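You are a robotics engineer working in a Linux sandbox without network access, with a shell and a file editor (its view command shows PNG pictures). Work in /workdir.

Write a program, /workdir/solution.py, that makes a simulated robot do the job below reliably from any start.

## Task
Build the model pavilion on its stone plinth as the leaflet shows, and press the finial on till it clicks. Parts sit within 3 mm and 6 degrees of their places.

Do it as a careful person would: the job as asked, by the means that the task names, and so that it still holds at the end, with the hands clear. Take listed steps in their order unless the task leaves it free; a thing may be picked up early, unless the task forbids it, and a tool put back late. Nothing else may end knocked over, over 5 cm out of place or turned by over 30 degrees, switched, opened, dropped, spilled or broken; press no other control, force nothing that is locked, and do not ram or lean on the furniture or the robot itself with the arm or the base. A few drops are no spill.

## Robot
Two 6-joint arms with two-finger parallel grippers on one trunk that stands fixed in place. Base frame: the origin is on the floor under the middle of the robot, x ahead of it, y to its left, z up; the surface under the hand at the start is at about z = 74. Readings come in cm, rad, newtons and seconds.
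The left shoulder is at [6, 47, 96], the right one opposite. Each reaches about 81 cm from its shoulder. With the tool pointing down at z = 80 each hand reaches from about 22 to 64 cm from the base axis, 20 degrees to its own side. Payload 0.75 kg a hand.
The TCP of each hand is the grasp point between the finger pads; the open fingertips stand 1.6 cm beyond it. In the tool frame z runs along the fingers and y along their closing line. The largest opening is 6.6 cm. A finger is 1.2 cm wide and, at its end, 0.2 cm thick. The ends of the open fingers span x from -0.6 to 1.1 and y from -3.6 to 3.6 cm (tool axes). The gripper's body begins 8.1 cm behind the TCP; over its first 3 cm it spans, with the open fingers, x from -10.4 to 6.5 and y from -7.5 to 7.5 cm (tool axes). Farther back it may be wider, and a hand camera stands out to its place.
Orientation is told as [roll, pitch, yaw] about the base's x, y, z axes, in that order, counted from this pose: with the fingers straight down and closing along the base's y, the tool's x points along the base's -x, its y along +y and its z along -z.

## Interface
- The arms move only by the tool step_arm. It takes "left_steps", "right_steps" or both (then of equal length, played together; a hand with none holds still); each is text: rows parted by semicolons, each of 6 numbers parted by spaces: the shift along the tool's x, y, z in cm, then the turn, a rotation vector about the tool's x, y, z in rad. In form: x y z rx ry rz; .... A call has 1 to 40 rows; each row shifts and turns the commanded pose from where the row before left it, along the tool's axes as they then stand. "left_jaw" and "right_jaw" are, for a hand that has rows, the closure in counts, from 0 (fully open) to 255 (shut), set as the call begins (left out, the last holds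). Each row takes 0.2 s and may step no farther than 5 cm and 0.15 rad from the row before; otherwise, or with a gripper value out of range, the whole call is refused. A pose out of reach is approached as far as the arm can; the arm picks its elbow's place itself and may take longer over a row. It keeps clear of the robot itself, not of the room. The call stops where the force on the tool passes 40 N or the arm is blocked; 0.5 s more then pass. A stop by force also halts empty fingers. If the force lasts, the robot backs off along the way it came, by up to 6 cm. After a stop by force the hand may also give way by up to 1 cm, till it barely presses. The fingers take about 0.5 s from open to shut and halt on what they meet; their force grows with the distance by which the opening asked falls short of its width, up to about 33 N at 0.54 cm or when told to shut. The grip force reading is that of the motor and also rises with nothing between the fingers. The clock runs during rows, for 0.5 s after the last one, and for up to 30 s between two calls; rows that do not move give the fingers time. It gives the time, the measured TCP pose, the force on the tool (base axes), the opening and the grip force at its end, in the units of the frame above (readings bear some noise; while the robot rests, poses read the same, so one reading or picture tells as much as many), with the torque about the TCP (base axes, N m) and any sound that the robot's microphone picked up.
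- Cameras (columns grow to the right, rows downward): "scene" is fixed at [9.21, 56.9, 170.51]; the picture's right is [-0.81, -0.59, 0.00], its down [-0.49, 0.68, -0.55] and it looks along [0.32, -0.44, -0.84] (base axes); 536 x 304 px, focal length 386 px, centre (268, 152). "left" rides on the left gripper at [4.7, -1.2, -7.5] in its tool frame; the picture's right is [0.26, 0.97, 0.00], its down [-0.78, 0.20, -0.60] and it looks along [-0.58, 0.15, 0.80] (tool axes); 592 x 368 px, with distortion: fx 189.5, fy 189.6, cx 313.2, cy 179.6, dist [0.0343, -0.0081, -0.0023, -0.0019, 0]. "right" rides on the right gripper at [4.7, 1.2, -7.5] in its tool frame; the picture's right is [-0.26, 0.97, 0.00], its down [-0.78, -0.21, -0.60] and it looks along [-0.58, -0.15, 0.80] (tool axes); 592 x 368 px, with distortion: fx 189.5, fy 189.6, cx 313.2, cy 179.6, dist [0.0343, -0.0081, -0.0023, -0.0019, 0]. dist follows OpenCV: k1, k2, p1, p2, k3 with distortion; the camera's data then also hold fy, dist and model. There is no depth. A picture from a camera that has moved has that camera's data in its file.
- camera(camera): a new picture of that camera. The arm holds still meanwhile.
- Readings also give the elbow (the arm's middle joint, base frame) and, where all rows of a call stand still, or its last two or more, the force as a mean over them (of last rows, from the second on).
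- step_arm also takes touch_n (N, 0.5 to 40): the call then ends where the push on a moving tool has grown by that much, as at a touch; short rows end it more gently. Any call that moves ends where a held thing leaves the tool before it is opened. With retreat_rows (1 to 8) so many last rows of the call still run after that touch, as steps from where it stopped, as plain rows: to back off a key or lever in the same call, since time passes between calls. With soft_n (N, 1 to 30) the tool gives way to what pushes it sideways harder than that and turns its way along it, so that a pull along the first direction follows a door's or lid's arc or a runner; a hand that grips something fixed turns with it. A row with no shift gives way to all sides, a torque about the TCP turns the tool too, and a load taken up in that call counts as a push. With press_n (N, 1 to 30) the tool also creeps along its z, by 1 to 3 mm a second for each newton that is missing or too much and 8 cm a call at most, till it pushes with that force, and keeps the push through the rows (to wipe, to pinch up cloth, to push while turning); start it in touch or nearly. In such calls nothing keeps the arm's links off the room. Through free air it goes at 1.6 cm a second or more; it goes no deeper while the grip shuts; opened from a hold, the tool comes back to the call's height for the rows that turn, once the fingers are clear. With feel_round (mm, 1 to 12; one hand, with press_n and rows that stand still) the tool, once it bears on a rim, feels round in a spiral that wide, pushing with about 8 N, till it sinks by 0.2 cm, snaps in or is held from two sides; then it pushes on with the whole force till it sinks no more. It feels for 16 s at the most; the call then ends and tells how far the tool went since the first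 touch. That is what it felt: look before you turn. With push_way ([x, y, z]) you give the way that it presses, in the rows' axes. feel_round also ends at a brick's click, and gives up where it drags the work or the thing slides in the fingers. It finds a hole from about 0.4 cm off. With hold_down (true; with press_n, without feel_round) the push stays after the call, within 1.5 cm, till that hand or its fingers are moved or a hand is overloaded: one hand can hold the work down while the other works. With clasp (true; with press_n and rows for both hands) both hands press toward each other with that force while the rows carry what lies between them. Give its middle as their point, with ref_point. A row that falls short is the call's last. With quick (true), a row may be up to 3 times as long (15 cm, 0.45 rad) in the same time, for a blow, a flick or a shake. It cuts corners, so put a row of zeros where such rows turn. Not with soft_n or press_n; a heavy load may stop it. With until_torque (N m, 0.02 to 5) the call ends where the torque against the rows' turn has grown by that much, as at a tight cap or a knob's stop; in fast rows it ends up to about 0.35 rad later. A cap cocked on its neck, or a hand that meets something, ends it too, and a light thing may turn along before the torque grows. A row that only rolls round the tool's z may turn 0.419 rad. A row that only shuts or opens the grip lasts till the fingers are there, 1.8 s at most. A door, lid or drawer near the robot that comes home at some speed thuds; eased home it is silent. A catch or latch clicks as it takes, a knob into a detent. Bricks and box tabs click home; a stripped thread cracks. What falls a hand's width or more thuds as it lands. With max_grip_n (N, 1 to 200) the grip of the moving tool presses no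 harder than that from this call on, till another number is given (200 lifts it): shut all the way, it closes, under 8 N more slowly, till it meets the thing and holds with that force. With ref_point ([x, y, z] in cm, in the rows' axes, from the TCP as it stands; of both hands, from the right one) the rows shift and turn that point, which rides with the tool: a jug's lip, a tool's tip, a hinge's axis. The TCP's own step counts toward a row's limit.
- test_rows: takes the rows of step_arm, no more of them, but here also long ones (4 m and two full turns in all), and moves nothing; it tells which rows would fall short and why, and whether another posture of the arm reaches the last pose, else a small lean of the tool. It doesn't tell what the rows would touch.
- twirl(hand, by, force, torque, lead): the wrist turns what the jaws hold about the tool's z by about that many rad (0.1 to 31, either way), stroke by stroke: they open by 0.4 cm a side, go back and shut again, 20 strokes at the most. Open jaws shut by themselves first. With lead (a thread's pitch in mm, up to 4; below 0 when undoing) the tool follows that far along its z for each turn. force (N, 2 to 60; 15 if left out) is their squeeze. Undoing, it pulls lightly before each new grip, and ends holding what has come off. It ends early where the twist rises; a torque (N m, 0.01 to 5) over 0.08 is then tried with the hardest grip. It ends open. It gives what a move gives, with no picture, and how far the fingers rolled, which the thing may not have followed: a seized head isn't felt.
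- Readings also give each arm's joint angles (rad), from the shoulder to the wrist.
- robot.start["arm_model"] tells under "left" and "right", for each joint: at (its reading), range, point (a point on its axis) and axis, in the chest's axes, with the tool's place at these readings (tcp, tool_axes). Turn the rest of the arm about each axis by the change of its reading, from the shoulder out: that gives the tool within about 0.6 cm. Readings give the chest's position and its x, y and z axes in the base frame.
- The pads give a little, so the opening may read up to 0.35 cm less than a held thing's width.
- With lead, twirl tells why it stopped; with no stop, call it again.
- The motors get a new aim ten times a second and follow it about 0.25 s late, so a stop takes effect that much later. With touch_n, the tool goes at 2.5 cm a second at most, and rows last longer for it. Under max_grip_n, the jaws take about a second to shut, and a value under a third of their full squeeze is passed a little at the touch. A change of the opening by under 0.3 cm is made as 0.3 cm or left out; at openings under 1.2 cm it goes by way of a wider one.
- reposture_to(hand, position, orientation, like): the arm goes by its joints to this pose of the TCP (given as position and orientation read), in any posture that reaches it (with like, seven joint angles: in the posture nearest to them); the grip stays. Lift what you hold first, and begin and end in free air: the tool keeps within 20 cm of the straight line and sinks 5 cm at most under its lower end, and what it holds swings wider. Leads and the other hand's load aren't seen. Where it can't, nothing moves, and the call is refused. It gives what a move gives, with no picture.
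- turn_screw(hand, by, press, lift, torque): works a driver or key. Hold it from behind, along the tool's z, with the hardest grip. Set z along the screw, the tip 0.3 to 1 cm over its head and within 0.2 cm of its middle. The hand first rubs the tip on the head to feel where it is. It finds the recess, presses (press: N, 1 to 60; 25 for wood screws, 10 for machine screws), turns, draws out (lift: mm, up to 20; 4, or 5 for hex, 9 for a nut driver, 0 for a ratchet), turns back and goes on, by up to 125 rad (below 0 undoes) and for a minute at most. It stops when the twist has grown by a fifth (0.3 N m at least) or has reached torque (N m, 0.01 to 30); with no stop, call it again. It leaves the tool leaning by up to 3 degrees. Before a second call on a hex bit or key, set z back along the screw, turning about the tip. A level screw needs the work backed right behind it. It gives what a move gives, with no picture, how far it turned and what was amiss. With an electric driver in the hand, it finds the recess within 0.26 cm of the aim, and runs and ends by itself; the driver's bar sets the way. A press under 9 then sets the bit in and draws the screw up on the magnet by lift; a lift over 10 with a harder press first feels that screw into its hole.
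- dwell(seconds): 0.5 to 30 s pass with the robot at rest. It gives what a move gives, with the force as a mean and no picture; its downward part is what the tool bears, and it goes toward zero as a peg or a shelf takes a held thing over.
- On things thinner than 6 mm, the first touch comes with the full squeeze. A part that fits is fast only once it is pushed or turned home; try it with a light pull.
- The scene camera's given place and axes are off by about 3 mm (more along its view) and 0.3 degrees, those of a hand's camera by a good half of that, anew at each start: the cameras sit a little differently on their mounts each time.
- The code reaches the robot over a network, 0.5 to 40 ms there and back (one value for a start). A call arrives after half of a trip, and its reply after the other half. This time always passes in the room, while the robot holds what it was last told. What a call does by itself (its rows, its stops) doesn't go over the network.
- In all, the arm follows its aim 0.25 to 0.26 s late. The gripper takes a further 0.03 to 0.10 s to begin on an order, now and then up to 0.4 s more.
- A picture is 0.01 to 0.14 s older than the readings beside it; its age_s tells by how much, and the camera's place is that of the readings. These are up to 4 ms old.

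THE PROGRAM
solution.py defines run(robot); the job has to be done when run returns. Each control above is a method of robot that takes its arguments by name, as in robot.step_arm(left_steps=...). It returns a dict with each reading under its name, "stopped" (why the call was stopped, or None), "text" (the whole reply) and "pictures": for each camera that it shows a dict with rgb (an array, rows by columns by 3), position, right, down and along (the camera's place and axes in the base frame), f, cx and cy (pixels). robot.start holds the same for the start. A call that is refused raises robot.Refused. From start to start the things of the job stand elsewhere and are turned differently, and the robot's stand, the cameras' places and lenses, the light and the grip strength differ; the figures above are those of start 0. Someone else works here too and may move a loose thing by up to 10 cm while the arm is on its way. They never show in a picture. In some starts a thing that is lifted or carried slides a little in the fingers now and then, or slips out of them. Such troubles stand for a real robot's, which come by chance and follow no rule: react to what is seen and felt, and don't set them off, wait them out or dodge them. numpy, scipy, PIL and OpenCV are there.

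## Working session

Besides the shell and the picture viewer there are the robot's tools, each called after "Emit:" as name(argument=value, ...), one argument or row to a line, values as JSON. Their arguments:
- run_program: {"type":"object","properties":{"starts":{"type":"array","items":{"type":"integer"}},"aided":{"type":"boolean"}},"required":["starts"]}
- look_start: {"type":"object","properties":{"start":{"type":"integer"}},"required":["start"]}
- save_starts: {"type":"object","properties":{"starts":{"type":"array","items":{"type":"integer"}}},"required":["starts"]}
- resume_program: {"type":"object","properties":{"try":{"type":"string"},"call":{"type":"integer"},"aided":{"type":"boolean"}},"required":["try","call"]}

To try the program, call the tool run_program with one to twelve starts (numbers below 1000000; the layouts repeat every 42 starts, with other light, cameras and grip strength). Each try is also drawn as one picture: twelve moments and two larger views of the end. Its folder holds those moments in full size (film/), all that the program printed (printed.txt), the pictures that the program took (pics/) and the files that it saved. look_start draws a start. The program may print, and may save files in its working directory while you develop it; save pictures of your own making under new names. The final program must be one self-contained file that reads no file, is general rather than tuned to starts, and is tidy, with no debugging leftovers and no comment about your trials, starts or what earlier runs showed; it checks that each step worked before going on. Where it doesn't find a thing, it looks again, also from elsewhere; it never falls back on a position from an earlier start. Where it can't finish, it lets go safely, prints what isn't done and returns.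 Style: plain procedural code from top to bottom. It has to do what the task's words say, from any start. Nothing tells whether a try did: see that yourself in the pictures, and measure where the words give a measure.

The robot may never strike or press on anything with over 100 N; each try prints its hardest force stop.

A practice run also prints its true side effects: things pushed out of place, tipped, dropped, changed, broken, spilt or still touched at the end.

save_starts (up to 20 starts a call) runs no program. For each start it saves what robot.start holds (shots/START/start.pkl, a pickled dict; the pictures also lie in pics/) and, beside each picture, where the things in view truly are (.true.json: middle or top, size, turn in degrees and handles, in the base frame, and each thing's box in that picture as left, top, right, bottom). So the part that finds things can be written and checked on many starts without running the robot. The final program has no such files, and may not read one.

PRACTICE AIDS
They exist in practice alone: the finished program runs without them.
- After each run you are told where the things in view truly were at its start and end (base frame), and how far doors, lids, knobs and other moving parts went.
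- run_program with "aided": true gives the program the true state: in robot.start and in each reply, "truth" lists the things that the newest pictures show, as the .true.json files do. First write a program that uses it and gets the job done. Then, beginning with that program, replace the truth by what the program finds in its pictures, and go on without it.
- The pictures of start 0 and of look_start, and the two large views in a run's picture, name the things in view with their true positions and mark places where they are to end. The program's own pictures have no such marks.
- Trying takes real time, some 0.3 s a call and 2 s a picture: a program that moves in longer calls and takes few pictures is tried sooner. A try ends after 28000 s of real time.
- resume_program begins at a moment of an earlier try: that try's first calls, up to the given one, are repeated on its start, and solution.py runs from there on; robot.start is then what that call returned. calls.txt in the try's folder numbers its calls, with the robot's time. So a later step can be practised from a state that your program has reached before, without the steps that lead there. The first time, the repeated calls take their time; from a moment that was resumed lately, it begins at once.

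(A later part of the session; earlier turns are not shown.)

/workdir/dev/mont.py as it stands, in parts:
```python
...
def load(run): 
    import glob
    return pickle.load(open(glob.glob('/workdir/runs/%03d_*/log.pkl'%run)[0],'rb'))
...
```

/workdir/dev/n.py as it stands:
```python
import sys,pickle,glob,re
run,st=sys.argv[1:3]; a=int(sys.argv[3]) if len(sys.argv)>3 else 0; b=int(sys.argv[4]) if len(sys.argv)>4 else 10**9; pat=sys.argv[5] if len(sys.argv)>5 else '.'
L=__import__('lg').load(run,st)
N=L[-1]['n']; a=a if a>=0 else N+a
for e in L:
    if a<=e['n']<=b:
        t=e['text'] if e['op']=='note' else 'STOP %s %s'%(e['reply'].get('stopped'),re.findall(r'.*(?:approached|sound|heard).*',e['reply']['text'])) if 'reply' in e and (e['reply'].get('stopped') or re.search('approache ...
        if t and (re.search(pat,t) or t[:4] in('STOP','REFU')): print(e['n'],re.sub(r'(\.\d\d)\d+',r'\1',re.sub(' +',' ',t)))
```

```bash
cd /workdir; cat src/60_search.py
```

```text
# ---------------------------------------------------------------- finding things

CELL = 0.5
WORKTOP = np.array([[14, -72, TABLE_Z + 0.25], [92, 68, TABLE_Z + 8]])
ERROR_SPREAD = np.repeat([0.03, 0.03, 0.17, 0.003, 0.5, 0.01], 3)
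VIEW_SLACK = np.repeat([0.08, 0.003], 3)
ON_TABLE = np.diag([1, 1, 0, 0, 0, 0.15])
TUMBLED = np.diag([0.7, 0.7, 0.7, 0.2, 0.2, 0.2])
YAWS = spin(Z, np.radians(np.arange(0, 360, 7.5)))
SHOWS_TOO = {'red': ('railing', 'column', 'lantern', 'large roof', 'small roof'),
             'green': ('beam', 'large roof', 'small roof'), 'yellow': ('large roof', 'small roof', 'finial'),
             'stone': ('plinth', 'table', 'lantern'), 'gold': ('beam', 'large roof', 'small roof')}


def colour_volume(views, bounds, masked=(), known=()):
    """For a grid of points: how much of each colour the views show there, beside masked things and before known ones."""
    axes = [np.arange(low, high, CELL) for low, high in bounds.T]
    total = np.zeros((len(views[0]['maps']), *map(len, axes)), np.float32)
    weights = np.full_like(total[0], 0.8 if known else 0.1)
    for view in views:
        view = dict(view, blind=view['blind'] | silhouette(view, masked))
        shadowed = dict(view, blind=silhouette(view, known))
        for level, z in enumerate(axes[2]):
            sheet = np.stack(np.meshgrid(*axes[:2], z, indexing='ij'), -1)[:, :, 0]
            pixels, shown = in_sight(view, sheet)
            if known:
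                doubtful = shown & ~in_sight(shadowed, sheet)[1]
                shown[doubtful] = first_hits(view['pose'][:3, 3], sheet[doubtful], known)[0] > 1
            weight = shown * 1500 / ((sheet - view['pose'][:3, 3]) ** 2 + 100).sum(-1)
            total[..., level] += np.stack([sample(colour_map, pixels) for colour_map in view['maps']]) * weight
            weights[..., level] += weight
    return {'values': total / weights, 'low': bounds[0]}


def stands_clear(kind, pose, known, overlap):
    """Whether no more of a thing than the share overlap lies within known things."""
    room = gaps(carry(pose, np.vstack([SHAPES[kind]['middle'], SHAPES[kind]['probes']])), known)
    return room[0] > 0.7 - overlap and (room < 0).mean() < overlap


def main_colour(kind):
    return [body['colour'] for body in SHAPES[kind]['solids'] if body['colour'] != 'tan'][-1]


def depth_in(kind, points):
    """How far points lie within the part of a kind that has its main colour."""
    return -np.min([body_gaps(body, points) for body in SHAPES[kind]['solids'] if body['colour'] == main_colour(kind)], 0)


def colour_marks(kind, rest):
    """The points that should and should not have a kind's main colour when it lies on the table in this pose."""
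    corners = carry(rest, SHAPES[kind]['points'])
    cloud = np.random.default_rng(0).uniform(corners.min(0), np.minimum(corners.max(0), TABLE_Z + 7), (2000, 3))
    within = cloud[depth_in(kind, carry(inverse(rest), cloud)) > 0.1][:80]
    if kind == 'leaflet':
        return carry(inverse(rest), within), np.array([[x, 2 if abs(x) > 22 else -3, 0.3] for x in np.arange(-27, 28, 1.5)])
    footprint = ConvexHull((corners[:, None, :2] + circle(1.1, 8)).reshape(-1, 2))
    border = footprint.points[np.r_[footprint.vertices, footprint.vertices[0]]]
    way = np.r_[0, np.cumsum(length(np.diff(border, axis=0)))]
    beside = np.stack([np.interp(np.linspace(0, way[-1], 36), way, axis) for axis in border.T], 1)
    return carry(inverse(rest), within), carry(inverse(rest), at_height(beside, within[:, 2].mean()))


def likeliest(volume, kind, seeds, trials):
    """Poses, the best first, that match the colours: each trial, a pose with its marks, is tried at each seed cell."""
    values = volume['values'][COLOURS.index(main_colour(kind))]
    strides = np.array(values.strides) // values.itemsize

    def colour_at(pose, points):
        offsets = (carry(pose, points) / CELL).round().astype(int) @ strides
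        return values.take((seeds @ strides)[:, None] + offsets, mode='clip').mean(1)

    scores = np.array([colour_at(pose, within) - 0.8 * colour_at(pose, beside) for pose, within, beside in trials])
    which, score = scores.argmax(0), scores.max(0)
    while score.max(initial=0) > 0.1:
        best = score.argmax()
        yield shift(volume['low'] + seeds[best] * CELL) @ trials[which[best]][0]
        score[length(seeds - seeds[best]) * CELL < (0.8 if seeds[:, 2].any() else 2)] = 0


def proposals(volume, kind, turns, known, count):
    """The poses on the table, clear of known things, in which a kind best matches the colours."""
    side = int(SHAPES[kind]['radius']) + 1
    from_above = volume['values'][COLOURS.index(main_colour(kind)), :, :, :8].max(2)
    seeds = np.argwhere(cv2.blur(from_above, (side, side))[..., None] > 0.08)
    trials = []
    for rest in rests(kind, turns):
        marks = colour_marks(kind, rest)
        trials += [(shift(-volume['low'] * Z) @ yaw @ rest, *marks) for yaw in YAWS if kind != 'leaflet' or yaw[0, 1] > 0.7]
    poses = likeliest(volume, kind, seeds[(seeds % (3 if kind == 'leaflet' else 1) == 0).all(1)], trials)
    return list(itertools.islice((pose for pose in poses if stands_clear(kind, pose, known, 0.1)), count))


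def tumbled_proposals(volume, kind, known, count):
    """The poses, at any height and turned any way, in which a kind best matches the colours."""
    middle, radius = SHAPES[kind]['middle'], SHAPES[kind]['radius']
    cloud = middle + np.random.default_rng(0).uniform(-1, 1, (40000, 3)) * (radius + 1)
    depth = depth_in(kind, cloud)
    marks = cloud[depth > 0.1][:70], cloud[np.abs(depth + 0.8) < 0.2][:70]
    blurred = uniform_filter(volume['values'][COLOURS.index(main_colour(kind))] ** 2, 3 + 2 * int(radius / 3))
    seeds = np.transpose(np.unravel_index(blurred.argsort(None)[-500:], blurred.shape))
    turns = random_turns(5000, np.random.default_rng(0)) @ shift(-middle)
    poses = likeliest(volume, kind, seeds, [(turn, *marks) for turn in turns])
    return list(itertools.islice((pose for pose in poses if stands_clear(kind, pose, known + [ROOM], 0.55)), count))


def nearest_views(views, thing, count=4):
    def worth(view):
        shown = in_sight(view, carry(thing['pose'], thing['shape']['probes']))[1].mean()
        return shown / length(middle_of(thing) - view['pose'][:3, 3])
    return [dict(view) for view in sorted(views, key=worth, reverse=True)[:count]]


def look_alikes(kind, pose):
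    """The poses in which a kind looks nearly as it does in this one, and lies as low."""
    poses = pose @ LOOK_ALIKES.get(kind, [UPRIGHT])
    lowest = carry(poses, SHAPES[kind]['points'])[..., 2].min(1)
    return shift(np.outer(lowest[0] - lowest, Z)) @ poses


def blocked_view(views, thing, known):
    """How much of a thing's colour the views show where its openings should be."""
    kind, pose = thing['kind'], thing['pose']
    points, sides = carry(pose, OPENINGS[kind][:, 0]), OPENINGS[kind][:, 1] @ pose[:3, :3].T
    total, weights = 0.5e-6, 1e-6
    for view in views:
        eye = view['pose'][:3, 3]
        pixels, shown = in_sight(view, points)
        shown &= first_hits(eye, points, known + view['blockers'])[0] > 1
        shown &= np.isinf(first_hits(eye, points - 0.2 * pose[:3, 2], [thing] * (kind == 'beam'))[0])
        weight = shown * (np.maximum(dot(eye - points, sides), 0) / length(eye - points) ** 2) ** 2
        total += sample(view['maps'][COLOURS.index(main_colour(kind))], pixels[None])[0] @ weight
        weights += weight.sum()
    return total / weights


def fitted(views, kind, pose, known, slack):
    """A thing fitted from this pose, the share of it that agrees with the views, and its merit among look-alikes."""
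    thing = make_thing(kind, pose)
    near = nearest_views(views, thing)
    fit(near, [([thing], slack)], known + [thing], (7, 5, 3, 2), VIEW_SLACK)
    good, count = tally(near, [thing], known + [thing])
    share, merit = good / max(count, 12), 2 * good - count
    if kind in OPENINGS:
        likely = 0.09 * pose[2, 2] + (0.1 if slack is TUMBLED else 0.25) * pose[2, 2] ** 2
        merit = 0.5 * share + likely - blocked_view(views, thing, known)
    return thing, share, merit


def best_match(views, kind, poses, known, astray):
    """Fits a kind from each of these poses; gives the thing that agrees best with the views, and how well.

    A thing that has gone astray may lie any way up, and on other things.
    """
    best = None, 0.0
    for pose in poses:
        if astray:
            pose = fitted(views, kind, pose, known, TUMBLED)[0]['pose']
        alikes = look_alikes(kind, pose) if astray or kind in ('plinth', 'beam', 'finial') else [pose]
        thing, share, _ = max((fitted(views, kind, alike, known, TUMBLED if astray else ON_TABLE) for alike in alikes),
                              key=lambda trial: trial[2])
        if share > best[1] and stands_clear(kind, thing['pose'], known + [ROOM] * astray, 0.55 if astray else 0.1):
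            best = thing, share
        if best[1] > (0.75 if astray else 0.6):
            break
    return best


def calibrate(world, views, things, slack, view_slack):
    """Fits the errors of both arms, so that their readings tell where the views were truly taken."""
    _, information = fit(views, [([thing], slack) for thing in things], world['things'], (4, 3, 2), view_slack)
    count = 6 * len(things)
    scale = np.tile(view_slack, len(views))
    prior = np.r_[np.ones(count), np.full(len(scale), 1e-3)]
    doubt = inverse(information + np.diag(prior))
    view_doubt = 4 * doubt[count:, count:] * np.outer(scale, scale) + np.diag(np.tile(VIEW_SLACK / 4, len(views)) ** 2)
    weight = np.linalg.cholesky(inverse(view_doubt)).T

    def view_steps(scaled):
        errors = dict(zip(HANDS, scaled.reshape(2, -1) * ERROR_SPREAD))
        return np.concatenate([difference(camera_pose(view['hand'], errors[view['hand']], view['joints']), view['pose'])
                               for view in views])

    start = np.concatenate([world['arms'][hand]['errors'] / ERROR_SPREAD for hand in HANDS])
    best = least_squares(lambda scaled: np.r_[scaled, weight @ view_steps(scaled)], start, method='lm', ftol=1e-4).x
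    for hand, scaled in zip(HANDS, best.reshape(2, -1)):
        world['arms'][hand]['errors'] = scaled * ERROR_SPREAD
    steps = view_steps(best)
    for view, step in zip(views, steps.reshape(-1, 6)):
        view['pose'] = nudged(view['pose'], step)
    following = doubt[:count, count:] @ np.linalg.solve(doubt[count:, count:], steps / scale)
    for thing, step in zip(things, following.reshape(-1, 6)):
        thing['pose'] = nudged(thing['pose'], slack @ step)


def plinth_in(view, guess):
    """The plinth as one view shows it, whatever is amiss with the view's pose, and how well it agrees."""
    best = None, 0.0
    if in_sight(view, carry(guess, SHAPES['plinth']['probes']))[1].mean() < 0.5:
        return best
    for pose in proposals(colour_volume([view], around(guess[:3, 3], 22, 2.6)), 'plinth', [UPRIGHT], [], 3) + [guess]:
        plinth = make_thing('plinth', max(pose @ LOOK_ALIKES['plinth'], key=lambda each: each[:3, 0] @ guess[:3, 0]))
        fit([view], [([plinth], np.diag([2, 2, 2, 0.06, 0.06, 0.15]))], [plinth], (16, 12, 9, 6, 4, 3, 2), np.zeros(6))
        share = agreement([view], plinth, [plinth], least=200)
        if share > best[1]:
            best = plinth, share
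        if share > 0.8:
            break
    return best


def around(place, reach, height):
    """The bounds of the space over the table near a place."""
    return np.c_[np.clip([place[:2] - reach, place[:2] + reach], *WORKTOP[:, :2]), WORKTOP[0, 2] + [0, height]]


def overview(world, offset):
    """Views from high up over the whole table."""
    views = []
    for hand, arm in world['arms'].items():
        if arm['held']:
            continue
        for heading, reach, tilt, twist in ((-0.1, 38, 0, -1.4), (0.4, 43, 0, -0.9), (0.8, 48, 0.05, -0.8),
                                            (0.55, 50, 0.1, 0.4), (0.75, 36, -0.1, 0.8)):
            joints = backward(spin(Z, -SIDE[hand] * (heading + offset)) @ shift([reach, 0, 9])
                              @ spin(Y, np.pi - tilt) @ spin(Z, -SIDE[hand] * twist))
            if travel(world, arm, joints, WIDE_OPEN):
                views.append(look(world, arm))
    return views


def views_around(world, arm, target, count, near, far):
    """Views of a place from postures that differ as much as may be."""
    postures = vantages(world, arm, target, near, far, [ROOM] + world['things'])
    chosen = [arm['joints']]
    for _ in range(min(count, len(postures))):
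        apart = length((postures[:, None] - chosen) * [4, 2, 1.5, 1, 1, 0.6]).min(1)
        chosen.append(postures[apart.argmax()])
    return [look(world, arm) for joints in sorted(chosen[1:], key=lambda joints: joints[5])
            if travel(world, arm, joints, WIDE_OPEN)]


def calibrate_on_plinth(world, views):
    """Finds the plinth and calibrates both arms on views of it, which are added to views."""
    volume = colour_volume(views, WORKTOP)
    world['things'] = [make_thing('unseen', np.eye(4))]
    world['things'] += [make_thing('leaflet', pose) for pose in proposals(volume, 'leaflet', [UPRIGHT], [], 1)]
    for pose in proposals(volume, 'plinth', [UPRIGHT], [], 4):
        plinth, share = max((plinth_in(view, guess) for view in nearest_views(views, make_thing('plinth', pose), 2)
                             for guess in pose @ LOOK_ALIKES['plinth']), key=lambda sighting: sighting[1])
        if share > 0.7:
            break
    else:
        return None
    plinth['pose'] = shift([*plinth['pose'][:2, 3], TABLE_Z]) @ spin(Z, yaw_of(plinth['pose']))
    for hand in HANDS[::-1]:
        park(world, world['arms'][OTHER[hand]])
        views += views_around(world, world['arms'][hand], middle_of(plinth), 5, 22, 34)
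    sound = []
    for view in views:
        seen, share = plinth_in(view, plinth['pose'])
        if share > 0.72:
            view['pose'] = plinth['pose'] @ inverse(seen['pose']) @ view['pose']
            sound.append(view)
    if min(sum(view['hand'] == hand for view in sound) for hand in HANDS) < 4:
        return None
    world['things'] = [plinth]
    for _ in range(2):
        calibrate(world, sound, [plinth], 2 * ON_TABLE, 10 * VIEW_SLACK)
    for view in views:
        view['pose'] = camera_pose(view['hand'], world['arms'][view['hand']]['errors'], view['joints'])
    return plinth if min(agreement([view], plinth, [plinth]) for view in sound) > 0.5 else None


def survey(world, offset):
    """Calibrates the arms and finds the things on the table; tells whether the calibration is sound."""
    for arm in world['arms'].values():
        arm['errors'] = np.zeros(len(ERROR_SPREAD))
    views = overview(world, offset)
    plinth = world['plinth'] = calibrate_on_plinth(world, views)
    if plinth is None:
        return False
    plinth.update(site='plinth', place=UPRIGHT)
    volume = colour_volume(views, WORKTOP)
    things, world['lost'] = world['things'], []
    for kind in ('leaflet', 'rackful', 'large roof', 'small roof', 'lantern', 'table', *['beam'] * 4, 'finial'):
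        if kind == 'finial':
            volume = colour_volume(views, WORKTOP, things)
        poses = proposals(volume, kind, RESTING[kind][:2 if kind == 'finial' else 1], things, 4)
        thing, share = best_match(views, kind, poses, things, False)
        if share < (0.01 if kind == 'leaflet' else 0.3):
            if kind in ('leaflet', 'rackful'):
                return False
            world['lost'].append(make_thing(kind, poses[0] if poses else plinth['pose']))
        elif kind == 'rackful':
            things += [dict(make_thing(name, thing['pose'] @ place), site='rack', place=place)
                       for name, place in [('rack', UPRIGHT)] + IN_RACK]
        else:
            things.append(thing)
    calibrate(world, views, [thing for thing in things if thing['kind'] not in ('leaflet', 'rack')],
              0.3 * ON_TABLE, 3 * VIEW_SLACK)
    world['front'] = min(carry(thing['pose'], thing['shape']['points'])[:, 0].min() for thing in things)
    return True


def find_in(views, lost, known, reach):
    """The thing within reach of where a lost one was last that is most like it, and how well it agrees."""
    kind, last = lost['kind'], middle_of(lost)
    masked = [thing for thing in known if thing['kind'] in ('leaflet', *SHOWS_TOO[main_colour(kind)])]
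    volume = colour_volume(views, around(last, reach, max(10, last[2] - TABLE_Z + 3) if reach < 20 else 8), masked, known)
    poses = [lost['pose']] + proposals(volume, kind, RESTING[kind], known, 3)
    if kind == 'plinth':
        return best_match(views, kind, poses, known, False)
    return best_match(views, kind, poses + tumbled_proposals(volume, kind, known, 6), known, True)


def close_views(world, place, near, far):
    """Views of a place by each hand that is free."""
    return [view for arm in world['arms'].values() if not arm['held']
            for view in views_around(world, arm, place, 3, near, far)]


def seek(world, lost):
    """Looks for a lost thing, first near where it was last and then all over the table; tells whether it is found."""
    known = world['things']
    views = close_views(world, (middle_of(lost) + TABLE_Z * Z) * [1, 1, 0.5], 22, 32)
    thing, share = find_in(views, lost, known, 18) if views else (None, 0)
    if share < 0.5:
        views += overview(world, world['random'].uniform(-0.1, 0.15))
        thing, share = find_in(views, lost, known, 200)
    if thing:
        world['things'] = known + [thing]
        views += close_views(world, middle_of(thing), 14, 21)
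        thing, share = find_in(nearest_views(views, thing, 8), thing, known, 12)
    world['things'] = known
    if share < 0.42:
        return False
    lost.update(pose=thing['pose'], confirmed=length(middle_of(thing) - middle_of(lost)) < 0.7)
    world['lost'], world['things'] = without(world['lost'], lost), known + [lost]
    return True
```

```bash
cd /workdir; cat src/40_vision.py; cd dev; cat build.sh x1.py tail.py; cat ax3.py off.py
```

```text
# ---------------------------------------------------------------- pictures

def project(view, points):
    """Pixel places of points, and whether they lie in the picture."""
    local = (points - view['pose'][:3, 3]) @ view['pose'][:3, :3]
    depth = np.maximum(local[..., 2], 0.2)
    x, y = local[..., 0] / depth, local[..., 1] / depth
    k1, k2, p1, p2 = view['distortion'][:4]
    spread = np.minimum(x * x + y * y, 4.0)
    gain = 1 + k1 * spread + k2 * spread ** 2
    near_x, near_y = np.clip(x, -2, 2), np.clip(y, -2, 2)
    bent = np.stack([x * gain + 2 * p1 * near_x * near_y + p2 * (spread + 2 * near_x ** 2),
                     y * gain + 2 * p2 * near_x * near_y + p1 * (spread + 2 * near_y ** 2)], -1)
    pixels = bent * view['focal'] + view['centre']
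    return pixels, (local[..., 2] > 1) & ((pixels > 2) & (pixels < view['size'] - 3)).all(-1)


def sample(image, pixels):
    """The image, from 0 to 1, at a two-dimensional array of pixel places."""
    values = cv2.remap(image, pixels.astype(np.float32), None, cv2.INTER_LINEAR, borderMode=cv2.BORDER_REPLICATE)
    return values / np.float32(np.iinfo(image.dtype).max)


def lens(picture):
    return {'focal': np.array([picture['f'], picture.get('fy', picture['f'])]),
            'centre': np.array([picture['cx'], picture['cy']]) - 0.5,
            'distortion': np.array(picture.get('dist', np.zeros(5))),
            'size': np.array(picture['rgb'].shape[1::-1])}


def silhouette(view, things):
    """The pixels that these things cover, and a little more."""
    mask = np.zeros(view['size'][::-1], np.uint8)
    for thing in things:
        for body in thing['shape']['solids']:
            points = carry(thing['pose'], body['points'])
            if ((points - view['pose'][:3, 3]) @ view['pose'][:3, 2]).max() > 1:
                cv2.fillConvexPoly(mask, cv2.convexHull(project(view, points)[0].round().astype(np.int32)), 255)
    return cv2.dilate(mask, np.ones((7, 7), np.uint8))


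def colours_in(picture):
    """A picture in linear light, with a map for each colour of how much each pixel has it."""
    light = (picture['rgb'].astype(np.float32) / 255) ** 2.2
    red, green, blue = np.moveaxis(np.log(cv2.GaussianBlur(light, (0, 0), 0.6) + 0.002), -1, 0)
    warm, golden = red - green, green - blue
    wood = (warm > 0.45) & (warm < 1.1) & (np.abs(golden - warm) < 0.3)
    level, cast = np.median([green[wood], (golden - warm)[wood]], 1) if wood.sum() > 2000 else (np.log(0.1), 0)
    bright = green - level
    maps = [ramp(warm - 0.5 * golden, 0.65, 1.15),
            ramp(-warm, 0.1, 0.6) * ramp(golden, -0.15, 0.1),
            ramp(golden - 0.5 * warm, 0.7, 1.15) * ramp(warm, -0.15, 0.05),
            ramp(-warm, -0.5, -0.3) * ramp(warm, -0.45, -0.25) * ramp(-golden, -1.0, -0.75) * ramp(bright, -0.3, 0.5),
            ramp(warm, 0.2, 0.35) * ramp(-warm, -1.2, -0.9) * ramp(warm - golden, -0.8, -0.5) * ramp(bright, 0.1, 0.7),
            ramp(golden - warm - cast, 0.15, 0.85) * ramp(warm, -0.15, 0.0)]
    return {'light': np.uint16(light * 65535), 'maps': np.uint8(np.array(maps) * 255)}


def in_sight(view, points):
    """Pixel places of points, and whether they lie in the picture and clear of the hand's own fingers."""
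    pixels, shown = project(view, points)
    column, row = np.moveaxis(np.clip(pixels, 0, view['size'] - 1).astype(int), -1, 0)
    return pixels, shown & (view['blind'][row, column] == 0)


def first_hits(eye, points, things):
    """For rays from eye to points: how far along they first meet a thing (1 at the point), and its colour."""
    reach, colour = np.full(len(points), np.inf), np.full(len(points), -1)
    ways = unit(points - eye)
    for thing in things:
        middle = middle_of(thing) - eye
        near = np.flatnonzero(middle @ middle - np.maximum(ways @ middle, 0) ** 2 < thing['shape']['radius'] ** 2)
        if len(near) == 0:
            continue
        start = (eye - thing['pose'][:3, 3]) @ thing['pose'][:3, :3]
        rays = (points[near] - eye) @ thing['pose'][:3, :3]
        for body in thing['shape']['solids']:
            slope = rays @ body['faces'][:, :3].T + 1e-12
            crossing = -(body['faces'][:, :3] @ start + body['faces'][:, 3]) / slope
            enter = np.where(slope < 0, crossing, 0).max(1)
            hit = (enter < np.where(slope > 0, crossing, np.inf).min(1)) & (enter < reach[near])
            reach[near[hit]] = enter[hit]
            colour[near[hit]] = COLOURS.index(body['colour'])
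    return reach, colour


def outline(view, thing, scene):
    """The samples of a thing's edges that this view should show, with their outward normals in the picture."""
    edges, pose, eye = thing['shape']['edges'], thing['pose'], view['pose'][:3, 3]
    points = carry(pose, edges[:, :3])
    along, face_a, face_b = (edges[:, k:k + 3] @ pose[:3, :3].T for k in (3, 6, 9))
    sort, colour = edges[:, 12].astype(int), edges[:, 13].astype(int)
    toward, distance = unit(eye - points), length(eye - points)
    front_a, front_b = dot(toward, face_a), dot(toward, face_b)
    border = (sort != RIM) & (front_a * front_b < 0)
    glossy = (sort == CREASE) & (np.maximum(front_a, front_b) < 0.3)
    pixels, shown = in_sight(view, points)
    shown &= border | ((sort == RIM) & (front_a > 0.25)) | ((sort == CREASE) & (np.minimum(front_a, front_b) > 0.2))
    keep = np.flatnonzero(shown)
    zoom = np.maximum(7 / distance[keep], 1)
    scale = zoom * distance[keep] / view['focal'][0]
    outward = np.where((sort == RIM)[:, None], face_b, face_a + face_b)[keep]
    across = unit(np.cross(along[keep], toward[keep]))
    step = across * np.where(dot(across, outward) < 0, -scale, scale)[:, None]
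    reach, met = first_hits(eye, np.vstack([points[keep] + k * step for k in (-1, 0.3, 2.5)]), scene + view['blockers'])
    gap = (reach - 1).reshape(3, -1) * distance[keep]
    own, _, beyond = met.reshape(3, -1)
    free = (gap.min(0) > -0.5 - 8 * scale) & (gap[1] > -0.05 - 1.5 * scale) & (own == colour[keep])
    run = unit(project(view, points[keep] + 0.01 * along[keep])[0] - pixels[keep])
    normals = np.c_[run[:, 1], -run[:, 0]]
    normals *= np.sign(dot(project(view, points[keep] + step)[0] - pixels[keep], normals))[:, None]
    found = {'points': points[keep], 'pixels': pixels[keep], 'normals': normals, 'zoom': zoom, 'colour': colour[keep],
             'rim': sort[keep] == RIM, 'border': border[keep] & (beyond != colour[keep]),
             'faint': border[keep] & (beyond == colour[keep]) & (gap[2] > 0.3),
             'rough': (edges[keep, 14] + 0.1 * glossy[keep]) / scale, 'index': keep}
    return {name: values[free] for name, values in found.items()}


def match_edges(view, edges, span):
    """Looks up to span pixels to both sides of each edge sample; gives the offsets and which are sound."""
    count = len(edges['pixels'])
    if count == 0 or span == 0:
        return np.zeros(count), edges['border'] | edges['rim'] | edges['faint']
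    steps = np.arange(-span - 4, span + 4.01, 0.5)
    places = edges['pixels'][:, None] + edges['normals'][:, None] * np.outer(edges['zoom'], steps)[..., None]
    sideways = (edges['normals'][:, ::-1] * [0.8, -0.8])[:, None]
    light = sum(sample(view['light'], places + k * sideways) for k in (-1, 0, 1)) / 3
    member = np.stack([sample(colour_map, places) for colour_map in view['maps']])[edges['colour'], np.arange(count)]
    shade = np.log(light.sum(2) + 0.01)
    member, shade = cv2.blur(member, (3, 1)), cv2.blur(shade, (3, 1))
    inner, outer = np.roll(member, 3, 1), np.roll(member, -3, 1)
    darker = np.roll(shade, 3, 1) - np.roll(shade, -3, 1)
    crease = 2 * np.minimum(np.abs(darker), 0.45) * np.minimum(inner, outer) * (edges['faint'][:, None] | (span <= 3))
    score = np.where(edges['border'][:, None], inner - outer,
                     np.where(edges['rim'][:, None], np.tanh(1.5 * darker) * (0.5 + inner / 2), crease))
    score = score * (np.abs(steps) <= span + 0.5) * (sample(view['blind'], places) < 0.5)
    best = (score - 0.2 * np.abs(steps) / span).argmax(1)
    rows = np.arange(count)
    contrast = light[rows, np.maximum(best - 4, 0)] - light[rows, np.minimum(best + 4, len(steps) - 1)]
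    slope = ((np.roll(light, 1, 1) - np.roll(light, -1, 1)) * contrast[:, None]).sum(2)
    shiny = edges['border'] & (edges['colour'] == COLOURS.index('gold'))
    slope[shiny] = -np.gradient(member, axis=1)[shiny]
    slope = cv2.GaussianBlur(slope, (5, 1), 1.0)
    peak = np.where(np.abs(np.arange(len(steps)) - best[:, None]) <= 3, slope, -np.inf).argmax(1)
    peak = np.clip(peak, 1, len(steps) - 2)
    before, top, after = slope[rows, peak - 1], slope[rows, peak], slope[rows, peak + 1]
    offsets = steps[peak] + 0.25 * np.clip((before - after) / np.minimum(before - 2 * top + after, -1e-12), -2, 2)
    return offsets, (score[rows, best] > 0.3) & (top >= np.maximum(before, after))


def leverage(view, edges, origin):
    """By how many pixels each edge sample moves outward with a step of its thing about origin, and of the view."""
    points = edges['points']
    moved = project(view, points + 0.001 * np.eye(3)[:, None])[0] - edges['pixels']
    pull = (dot(moved, edges['normals']) / edges['zoom']).T / 0.001
    return np.c_[pull, np.cross(points - origin, pull), -pull, np.cross(view['pose'][:3, 3] - points, pull)]


def evidence(edges, rows, weight):
    """The normal matrix of these rows, less what a common shift or swelling of the edges would explain."""
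    common = np.c_[0.1 * edges['normals'], 0.3 * edges['border'], 0.3 * edges['rim']]
    shared = (common.T * weight) @ rows
    return (rows.T * weight) @ rows - shared.T @ np.linalg.solve((common.T * weight) @ common + np.eye(4), shared)


def slack_at(slack, offset):
    """The same slack, told for a point that lies at offset."""
    return np.r_[slack[:3] + np.cross(slack[3:].T, offset).T, slack[3:]]


def freedom(thing, groups, point):
    """How the step of a thing about point follows from the steps of all groups, in units of their slack."""
    return np.hstack([slack_at(slack, point - members[0]['pose'][:3, 3]) if among(thing, members) else 0 * slack
                      for members, slack in groups])


def members_of(groups):
    return list({id(thing): thing for members, _ in groups for thing in members}.values())


def fit(views, groups, scene, spans, view_slack, start=0.0):
    """Moves rigid groups of things, and the views, till the things' edges lie on those in the pictures.

    A group is (things, slack): slack is a 6 x 6 matrix whose columns are the steps by which the group
    may be off, about the origin of its first thing. view_slack tells the same of each camera as six figures.
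    The search begins at the steps in start. Gives the steps taken, in units of their slack, and their
    information matrix; a span of 0 only foretells it.
    """
    things = members_of(groups)
    groups = groups + [([view], np.diag(row)) for view, row in zip(views, np.broadcast_to(view_slack, (len(views), 6)))]
    first = [mover['pose'] for mover in things + views]
    freedoms = [freedom(mover, groups, pose[:3, 3]) for mover, pose in zip(things + views, first)]

    def move(steps):
        for mover, pose, free in zip(things + views, first, freedoms):
            mover['pose'] = nudged(pose, free @ steps)
        return steps

    total = move(np.zeros(6 * len(groups)) + start)
    for span in spans:
        blocks = []
        for (v, view), (t, thing) in itertools.product(enumerate(views, len(things)), enumerate(things)):
            edges = outline(view, thing, scene)
            offsets, sound = match_edges(view, edges, span)
            if sound.any():
                free = np.r_[freedoms[t], freedoms[v]]
                index = np.flatnonzero(free.any(0))
                blocks.append((edges, np.c_[leverage(view, edges, thing['pose'][:3, 3]) @ free[:, index], offsets],
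                               sound / ((0.15 + 0.15 * (span or 2)) ** 2 + edges['rough'] ** 2), np.r_[index, -1]))
        step = np.zeros(len(total))
        for softness in (6, 3, 2, 1.5, 1.5) if span else (1,):
            normal = np.zeros((len(total) + 1,) * 2)
            for edges, rows, weight, index in blocks:
                miss = rows @ np.r_[step, -1][index]
                normal[np.ix_(index, index)] += evidence(edges, rows, weight / (1 + weight * (miss / softness) ** 2) ** 2)
            step = np.linalg.solve(normal[:-1, :-1] + np.eye(len(total)), normal[:-1, -1] - total)
        total = move(total + step)
    return total.reshape(-1, 6), normal[:-1, :-1]


def tally(views, things, scene):
    """How many samples of these things' borders and rims the views show where they should be, and of how many."""
    good = count = 0
    for view, thing in itertools.product(views, things):
        edges = outline(view, thing, scene)
        offsets, sound = match_edges(view, edges, 3)
        telling = (edges['border'] + edges['rim'] + 0.3 * edges['faint']) / (1 + 5 * (edges['colour'] == COLOURS.index('tan')))
        good += telling @ (sound & (np.abs(offsets) < 1 + edges['rough']))
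        count += telling.sum()
    return good, count


def agreement(views, thing, scene, least=12):
    """The share of a thing's outline, of least samples or more, that the views show where it should be."""
    good, count = tally(views, [thing], scene)
    return good / max(count, least)


#!/bin/bash
# build.sh [extra files]: development build; build.sh final: clean build
cd /workdir
if [ "$1" = final ]; then cat src/[0-9]*.py | sed -e :a -e '/^\n*$/{$d;N;ba' -e '}' > solution.py; else cat src/[0-9]*.py dev/tail.py "$@" > solution.py; fi
python3 -c "exec(open('solution.py').read())" && wc -l solution.py
for _n in 'bear_on shove lay_in approach check pull_plinth effort misplaced reopen survey travel glide measure close_on let_go watch lower line_up insert seek find_in plan_for slanting_pick lose set_aside'.split(): _trace(_n)
for _n in 'fill pick_up hand_over put_down seat nudge'.split(): _trace(_n,True)


# ================= development harness
import pickle as _pk, time as _time, traceback as _tb, copy as _copy, zlib as _zl, base64 as _b64
_F=[0,550,9999]; _LOG=[]; _W=[None]; _N=[0]
def _strip(o,memo=None):
    memo={} if memo is None else memo
    if id(o) in memo: return memo[id(o)]
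    if isinstance(o,dict):
        d=memo[id(o)]={}
        for k,v in o.items():
            if k not in ('shape','robot','light','maps','blind'): d[k]=_strip(v,memo)
        return d
    if isinstance(o,(list,tuple)): return type(o)(_strip(v,memo) for v in o)
    return _copy.deepcopy(o)
def _dress(o,seen=None):
    seen=set() if seen is None else seen
    if id(o) in seen: return o
    if isinstance(o,dict):
        seen.add(id(o))
        for v in list(o.values()): _dress(v,seen)
        if 'kind' in o and 'pose' in o: o['shape']=SHAPES[o['kind']]
    elif isinstance(o,(list,tuple)):
        for v in o: _dress(v,seen)
    return o
def note(*a):
    _LOG.append({'op':'note','n':_N[0],'text':' '.join(np.array2string(np.asarray(x),precision=3,suppress_small=True,max_line_width=200) if isinstance(x,(np.ndarray,float,np.floating)) else str(x) for x in a)})
class _Spy:
    def __init__(s,r): s.r=r; s.start=r.start; s.Refused=r.Refused
    def __getattr__(s,name):
        def f(**kw):
            if _N[0]-_F[0]>_F[1] or _N[0]>_F[2]: raise RuntimeError('slot takes too long')
            _N[0]+=1; e={'op':name,'kw':kw,'n':_N[0],'cpu':_time.process_time()}; _LOG.append(e)
            r=getattr(s.r,name)(**kw); e['reply']=q=dict(r); name=='camera' or q.pop('truth',0)
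            if r.get('pictures'): q['pictures']={k:dict(p,rgb=cv2.imencode('.png',p['rgb'])[1]) for k,p in r['pictures'].items()}
            w=_W[0]
            if w:
                if name=='camera': e['world']=_strip(w)
                e['cmd']={h:a['command'].copy() for h,a in w['arms'].items()}
            return r
        return f
_mk=make_world
def make_world(robot):
    _W[0]=_mk(robot); return _W[0]
def _brief(x):
    if isinstance(x,dict) and 'cost' in x: return 'plan(%.2f %s %s)'%(x['cost'],_brief(x.get('arm')),_brief(x.get('part')))
    if isinstance(x,dict): return x.get('kind') and '%s@%s'%(x['kind'],x['pose'][:3,3].round(1) if 'pose' in x else '') or x.get('hand') or ('' if 'arms' in x else '{}')
    if isinstance(x,tuple): return '('+' '.join(_brief(v) for v in x)+')'
    if isinstance(x,(float,np.floating)): return '%.2f'%x
    if isinstance(x,np.ndarray): return str(x.round(2)) if x.size<7 else '.'
    if isinstance(x,list): return str(np.round(x,2)) if x and isinstance(x[0],float) else '[%d]'%len(x)
    return str(x)
def _trace(name,snap=False):
    f=globals().get(name)
    if f is None: return
    def g(*a,**k):
        if name=='fill': _F[0]=_N[0]
        if snap and _W[0]: _LOG.append({'op':'snap','name':name,'n':_N[0],'state':_strip((_W[0],a[1:]))})
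        n=_N[0]; t=_time.process_time(); r=f(*a,**k); note('%s[%d]'%(name,n),*[b for b in map(_brief,a) if len(b)>1 and name!='measure'],'->',_brief(r),'%.1fs'%(_time.process_time()-t)); return r
    globals()[name]=g
_measure=measure
def measure(world,arms,groups,*a):
    r=_measure(world,arms,groups,*a); _LOG.append({'op':'fit','n':_N[0],'world':_strip(world),'part':([i for i,t in enumerate(world['things']) if t is groups[0][0][0]]+[0])[0]}); return r
def _resume(robot,blob):
    w,a=_dress(_pk.loads(_zl.decompress(_b64.b64decode(blob)))); w['robot']=robot; _W[0]=w; return w,a
_run=globals().get('run')
def run(robot):
    t=_time.time()
    try: (globals().get('trial') or _run)(_Spy(robot))
    except Exception as x: print(repr(x),_tb.extract_tb(x.__traceback__)[-1][1:3]); note(" < ".join("%s:%d"%(f.name,f.lineno) for f in _tb.extract_tb(x.__traceback__)[::-1]),repr(x))
    if _W[0]: _LOG.append({'op':'snap','name':'end','n':_N[0],'state':_strip((_W[0],()))})
    print('calls',_N[0],'pictures',sum(e['op']=='camera' for e in _LOG),'cpu %.0f real %.0f'%(_time.process_time(),_time.time()-t))
    b=_pk.dumps(_LOG)
    for k in range(0,len(b),30000000): open('log.part%02d'%(k//30000000),'wb').write(b[k:k+30000000])
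"""true offsets (mm, base axes) of the upper parts from the plinth's axis, by stage"""
import sys,glob,re,numpy as np,lg,collections,pickle,os
np.set_printoptions(precision=1,suppress=True,linewidth=200)
A=collections.defaultdict(dict)
for run in map(int,sys.argv[1:]):
  for d in sorted(glob.glob('/workdir/runs/%03d_start*'%run)):
    st=re.search(r'start(\d+)',d)[1]; f='/tmp/ax3_%d_%s.pkl'%(run,st)
    if not os.path.exists(f):
        L=lg.load(run,st); S=[]
        for e in L:
            if e['op']=='camera': S.append(e['reply'].get('truth') or [])
            if e['op']=='note':
                m=re.match(r'(insert|pick_up)\S+ (?:plan\(\S+ )?\w+ ([a-z ]+)@',e['text'])
                if m: S.append(m[1]+' '+m[2])
        pickle.dump(S,open(f,'wb'))
    S=pickle.load(open(f,'rb')); stage=None; P=Tb=None
    for s in S:
        if isinstance(s,str): stage=s; continue
        for t in s:
            if t['name']=='stone plinth': P=t
            if t['name']=='model table': Tb=t
        if not P or not stage: continue
        y=np.radians(P['yaw']); c=np.array(P['centre'][:2])+1.1*np.array([-np.sin(y),np.cos(y)])
        if Tb: c=(c+Tb['centre'][:2])/2
        for t in s:
            o=10*(t['centre'][:2]-c); n=t['name']
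            if n in('pavilion beam','pavilion column'):
                if abs(t['centre'][2]-(85.9 if 'beam' in n else 80.7))>.15: continue
                r=np.linalg.norm(o); o=2*(r-(55 if 'beam' in n else 77.8))*o/r; key=(run,st,round(np.arctan2(*(t['centre'][:2]-c))*2))
            else: key=(run,st)
            if np.linalg.norm(o)<8 and stage.startswith('insert') and t['centre'][2]>80: A[stage,n][key]=o
for k,v in A.items():
    v=np.array(list(v.values())); print('%-18s %-22s'%k,len(v),v.mean(0),v.std(0))
"""off.py runs: last true offsets (mm, plinth axes) of the upper parts from the table's axis"""
import sys,glob,re,numpy as np,lg
for run in map(int,sys.argv[1:]):
  for d in sorted(glob.glob('/workdir/runs/%03d_start*'%run)):
    st=re.search(r'start(\d+)',d)[1]
    try: L=lg.load(run,st)
    except Exception: continue
    T={}
    for e in L:
        if e['op']=='camera':
            for t in e['reply'].get('truth') or []: T[t['name']]=t
    if 'model table' not in T: continue
    y=np.radians(T['stone plinth']['yaw']); c=np.array(T['model table']['centre'][:2]); c2=np.array(T['stone plinth']['centre'][:2])+1.1*np.array([-np.sin(y),np.cos(y)]); c=(c+c2)/2; R=np.array([[np.cos(y),np.sin(y)],[-np.sin(y),np.cos(y)]])
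    print(run,st,*['%s %s z%.1f y%d t%d'%(k.split()[0][:2]+k.split()[-1][:2],(10*R@(T[k]['centre'][:2]-c)).round(1),T[k]['centre'][2],(T[k]['yaw']-np.degrees(y)+45)%90-45,T[k]['tilt']) for k in('large pavilion roof','pavilion lantern','small pavilion roof','roof finial') if k in T and T[k]['centre'][2]>86],sep=' | ')
```

```bash
cd /workdir/dev; cat > ax4.py <<'E'
"""per run: true offsets (mm, base axes) by stage"""
import sys,glob,re,numpy as np,collections,pickle,os
np.set_printoptions(precision=1,suppress=True,linewidth=200)
for run in map(int,sys.argv[1:]):
  for d in sorted(glob.glob('/workdir/runs/%03d_start*'%run)):
    st=re.search(r'start(\d+)',d)[1]; f='/tmp/ax3_%d_%s.pkl'%(run,st)
    if not os.path.exists(f): continue
    A={}
    S=pickle.load(open(f,'rb')); stage=None; P=Tb=None
    for s in S:
        if isinstance(s,str): stage=s; continue
        for t in s:
            if t['name']=='stone plinth': P=t
            if t['name']=='model table': Tb=t
        if not P or not stage: continue
        y=np.radians(P['yaw']); c=np.array(P['centre'][:2])+1.1*np.array([-np.sin(y),np.cos(y)])
        if Tb: c=(c+Tb['centre'][:2])/2
        for t in s:
            o=10*(t['centre'][:2]-c); n=t['name']
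            if np.linalg.norm(o)<8 and stage.startswith('insert') and t['centre'][2]>80: A[stage[7:9],n]=o
    f=lambda o:'%+.1f,%+.1f'%tuple(o) if o is not None else '    -    '
    print(run,'%2s'%st,c.round(0),'%4d'%P['yaw'],*[n[:5]+' '+' '.join(f(A.get((s,n))) for s in ss) for n,ss in(('large pavilion roof',('la','sm','fi')),('pavilion lantern',('la','sm','fi')),('small pavilion roof',('sm','fi')))],'%.1f'%np.linalg.norm(A.get(('fi','small pavilion roof'),0)),sep=' | ')
E
python3 ax4.py 33 34 35
```

```text
33 | 19 | [ 55. -14.] |   -4 | large -0.4,+0.0 -0.4,+0.0 -0.4,+0.0 | pavil -0.4,+0.0 -0.4,+0.0 -0.4,+0.0 | small +0.6,+0.0 -0.4,+1.0 | 1.1
33 | 20 | [47. -7.] |   87 | large -1.0,-0.8 -1.0,-0.8 -1.0,-0.8 | pavil -1.0,-0.8 -0.0,-0.8 -1.0,-1.8 | small -0.0,-1.8 -1.0,-1.8 | 2.1
33 | 21 | [ 48. -11.] | -154 | large +0.1,-1.1 +0.1,-1.1 +0.1,-1.1 | pavil +0.1,-1.1 +1.1,-1.1 +1.1,-1.1 | small +1.1,-1.1 +1.1,-1.1 | 1.5
33 | 26 | [52. -2.] |   -7 | large +0.8,+1.0 +0.8,+1.0 +0.8,+1.0 | pavil +0.8,+1.0 +1.8,+1.0 +1.8,+1.0 | small +1.8,+2.0 +1.8,+1.0 | 2.1
34 | 22 | [43. -9.] |  147 | large +1.0,-0.9 +1.0,-0.9 +1.0,-0.9 | pavil +1.0,-0.9 +1.0,-0.9 +1.0,+0.1 | small +1.0,-0.9 +2.0,-0.9 | 2.2
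34 | 23 | [46. -7.] |   22 | large +0.1,-0.6 +0.1,-0.6 +0.1,-0.6 | pavil +0.1,+0.4 +0.1,-0.6 +0.1,-0.6 | small +0.1,-1.6 +0.1,-0.6 | 0.6
34 | 24 | [41. -7.] | -164 | large -0.0,-1.2 -0.0,-1.2 -0.0,-1.2 | pavil -0.0,-1.2 -0.0,-1.2 -0.0,-1.2 | small -0.0,-0.2 +1.0,-1.2 | 1.6
34 | 25 | [41. -3.] |  -94 | large +1.5,-1.1 +1.5,-1.1 +1.5,-0.1 | pavil +0.5,-1.1 +0.5,-0.1 +1.5,-0.1 | small +1.5,-0.1 +2.5,-0.1 | 2.5
34 | 27 | [33. -9.] |  118 | large +0.4,+1.6 +0.4,+1.6 +0.4,+1.6 | pavil -0.6,+1.6 +0.4,+1.6 +0.4,+1.6 | small +0.4,+1.6 +1.4,+1.6 | 2.1
34 | 28 | [44.  4.] |  -41 | large -0.6,-1.2 +0.4,-1.2 +0.4,-1.2 | pavil -0.6,-0.2 +0.4,-0.2 +0.4,-0.2 | small +0.4,-1.2 +0.4,-0.2 | 0.4
34 | 29 | [48. -2.] |  -85 | large +0.0,+0.0 +0.0,+0.0 +0.0,+0.0 | pavil +1.0,+1.0 +0.0,+1.0 +1.0,+1.0 | small +0.0,+0.0 +0.0,+1.0 | 1.0
34 | 30 | [38. -5.] | -100 | large +1.1,-0.0 +1.1,-0.0 +1.1,-0.0 | pavil +2.1,-0.0 +1.1,-0.0 +1.1,-0.0 | small +1.1,+1.0 +1.1,+1.0 | 1.4
35 | 10 | [ 53. -10.] |  -88 | large +2.0,-1.7 +2.0,-1.7 +2.0,-1.7 | pavil +2.0,-1.7 +2.0,-1.7 +2.0,-1.7 | small +2.0,-1.7 +2.0,-2.7 | 3.4
35 | 15 | [ 34. -11.] |   13 | large +1.7,+0.1 +1.7,+0.1 +1.7,+0.1 | pavil +1.7,+0.1 +2.7,-0.9 +2.7,+0.1 | small +1.7,-0.9 +2.7,+1.1 | 3.0
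35 | 18 | [51.  8.] |   94 | large +1.5,+0.4 +1.5,+0.4 +1.5,+0.4 | pavil +1.5,-0.6 +1.5,-0.6 +1.5,+0.4 | small +0.5,-0.6 +0.5,-0.6 | 0.8
35 | 31 | [51. -0.] |  122 | large +0.2,-1.1 +0.2,-0.1 +0.2,-0.6 | pavil +0.2,-0.1     -     +1.2,+0.4 | small +0.2,+0.9 +1.2,+0.4 | 1.2
35 | 32 | [37. -8.] |   82 | large +0.9,-1.3 +0.9,-1.3 +0.9,-1.3 | pavil +1.9,-0.3 +1.9,-0.3 +1.9,-0.3 | small +1.9,-0.3 +1.9,-0.3 | 2.0
35 | 33 | [41. -4.] |  -64 | large +1.1,-0.9 +1.1,-0.9 +1.1,-0.9 | pavil +1.1,-0.9 +0.1,-0.9 +1.1,+0.1 | small +0.1,+0.1 +1.1,+0.1 | 1.1
35 | 34 | [46. -7.] |   90 | large +0.0,-1.0 +1.0,-1.0 +1.0,-1.0 | pavil +1.0,-1.0 +1.0,+0.0 +1.0,+0.0 | small +1.0,+0.0 +2.0,+0.0 | 2.0
35 | 35 | [50. -7.] |  -79 | large +0.1,+1.0 +0.1,+1.0 +0.1,+1.0 | pavil +1.1,+1.0 +1.1,+2.0 +1.1,+2.0 | small +1.1,+2.0 +1.1,+2.0 | 2.2
35 | 36 | [ 33. -17.] |   -3 | large +0.2,+0.0 +0.2,+0.0 +0.2,+0.0 | pavil +0.2,+0.0 +0.2,+1.0 +1.2,+1.0 | small +1.2,+0.0 +1.2,+1.0 | 1.6
35 | 38 | [48. -2.] |   92 | large +0.5,-0.8 +0.5,-0.8 +1.5,-0.8 | pavil +0.5,-0.8 +1.5,-0.8 +1.5,+0.2 | small +0.5,+0.2 +1.5,+0.2 | 1.5
35 | 39 | [43. -5.] |  -88 | large +1.0,-0.2 +1.0,-0.2 +1.0,-0.2 | pavil +2.0,-0.2 +2.0,-0.2 +2.0,-0.2 | small +2.0,+0.8 +2.0,+0.8 | 2.2
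35 |  9 | [50.  1.] |  -90 | large +1.0,+1.0 +1.0,+1.0 +2.0,+1.0 | pavil +2.0,+1.0 +2.0,+1.0 +2.0,+1.0 | small +2.0,+1.0 +2.0,+2.0 | 2.8
```

```bash
cd /workdir/dev; python3 n.py 35 10 780 960 'measure|insert|grip|move_on|approach|watch' | cut -c1-170 | head -70
```

```text
782  move_on [0.31 3.09 2.82]
787 measure[786] -> [0.82 1. ] 0.1s
787  grip [ 0.07 -0.32 -0.15 16.13 7.2 13.64]
789 approach[782] right beam@ -> True 0.5s
791 watch[789] right ([1] .) beam@ -> True 1.7s
793 measure[791] -> [0.9 0.63 0.89] 1.3s
793  insert 1 False 0. [ 0.82 0.55 -21.29 -4.55 6.64 2.23]
809 measure[807] -> [0.82 0.63 0.85] 1.5s
809 insert[791] right beam@ -> True 2.9s
814 measure[812] -> [0.88 0.69 0.89] 0.9s
819 measure[818] -> [0.83 1. ] 0.1s
825  move_on [9.26 2.18 inf]
828 measure[827] -> [0.89 1. ] 0.1s
828  grip [ 1.20 0.43 -1.52 -11.99 -0.12 0.37]
832 measure[830] -> [0.93 1. 1. ] 0.1s
839  move_on [0.67 3.68 inf]
844 measure[843] -> [0.45 1. ] 0.2s
844  grip [0. 0. 0. 0. 0. 0.]
846 approach[839] right beam@ -> True 0.7s
848 watch[846] right ([1] .) beam@ -> True 2.0s
850 measure[848] -> [0.38 0.65 0.8 ] 5.0s
850 insert[848] right beam@ -> False 5.0s
853  move_on [1.38 3.68 inf]
858 measure[857] -> [0.5 1. ] 0.1s
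858  grip [ -0.20 -0.35 1.38 15.45 -2.32 -23.66]
860 approach[853] right beam@ -> True 0.3s
862 watch[860] right ([1] .) beam@ -> True 2.1s
864 measure[862] -> [0.41 0.65 0.81] 4.9s
864 insert[862] right beam@ -> False 4.9s
866  move_on [2.13 3.68 inf]
869 measure[868] -> [0.44 1. ] 0.2s
869  grip [0. 0. 0. 0. 0. 0.]
871 approach[866] right beam@ -> True 0.2s
873 watch[871] right ([1] .) beam@ -> True 1.7s
875 measure[873] -> [0.43 0.65 0.81] 4.3s
875  insert 2 False 5.5 [ 0.18 -14.94 -18.67 9.48 0.63 7.44]
879 measure[877] -> [0.45 0.65 0.79] 4.8s
879  insert 2 False 5.5 [ -0.61 -0.60 -14.14 -2.44 4.69 -9.85]
891 measure[889] -> [0.42 0.66 0.73] 4.6s
891  insert 1 True -5.5 [-0.59 -3.05 -5.95 -7.31 10.19 2.06]
900 measure[898] -> [0.41 0.66 0.77] 4.8s
900 insert[873] right beam@ -> False 18.6s
903  move_on [2.97 3.68 inf]
906 measure[905] -> [0.44 1. ] 0.2s
906  grip [0. 0. 0. 0. 0. 0.]
908 approach[903] right beam@ -> True 0.2s
910 watch[908] right ([1] .) beam@ -> True 2.4s
912 measure[910] -> [0.45 0.64 0.84] 4.3s
912  insert 2 False 5.5 [ 0.12 17.08 -16.65 -3.07 -0.48 -5.37]
915 measure[913] -> [0.44 0.61 0.79] 4.0s
915  insert 2 False 5.5 [ 0.17 -0.75 -13.67 2.55 -1.63 2.74]
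927 measure[925] -> [0.43 0.65 0.8 ] 4.4s
927  insert 2 True 5.5 [-0.73 -0.44 -7.74 -1.39 14.52 1.82]
930 measure[928] -> [0.48 0.64 0.84] 3.8s
930  insert 2 False 5.5 [ 0.97 -0.01 -9.46 1.42 0.74 0.74]
944 measure[942] -> [0.39 0.67 0.8 ] 4.8s
944 insert[910] right beam@ -> False 21.5s
946  move_on [3.70 3.68 inf]
949 measure[948] -> [0.72 1. ] 0.0s
949  grip [ 0.14 0.34 -0.44 -6.39 0.74 1.38 ]
953 measure[951] -> [0.54 1. 1. ] 0.3s
```

```bash
cd /workdir/dev; python3 show.py 35:10 post 849 850 2>&1 | tail -3
```

```text
(no output)
```

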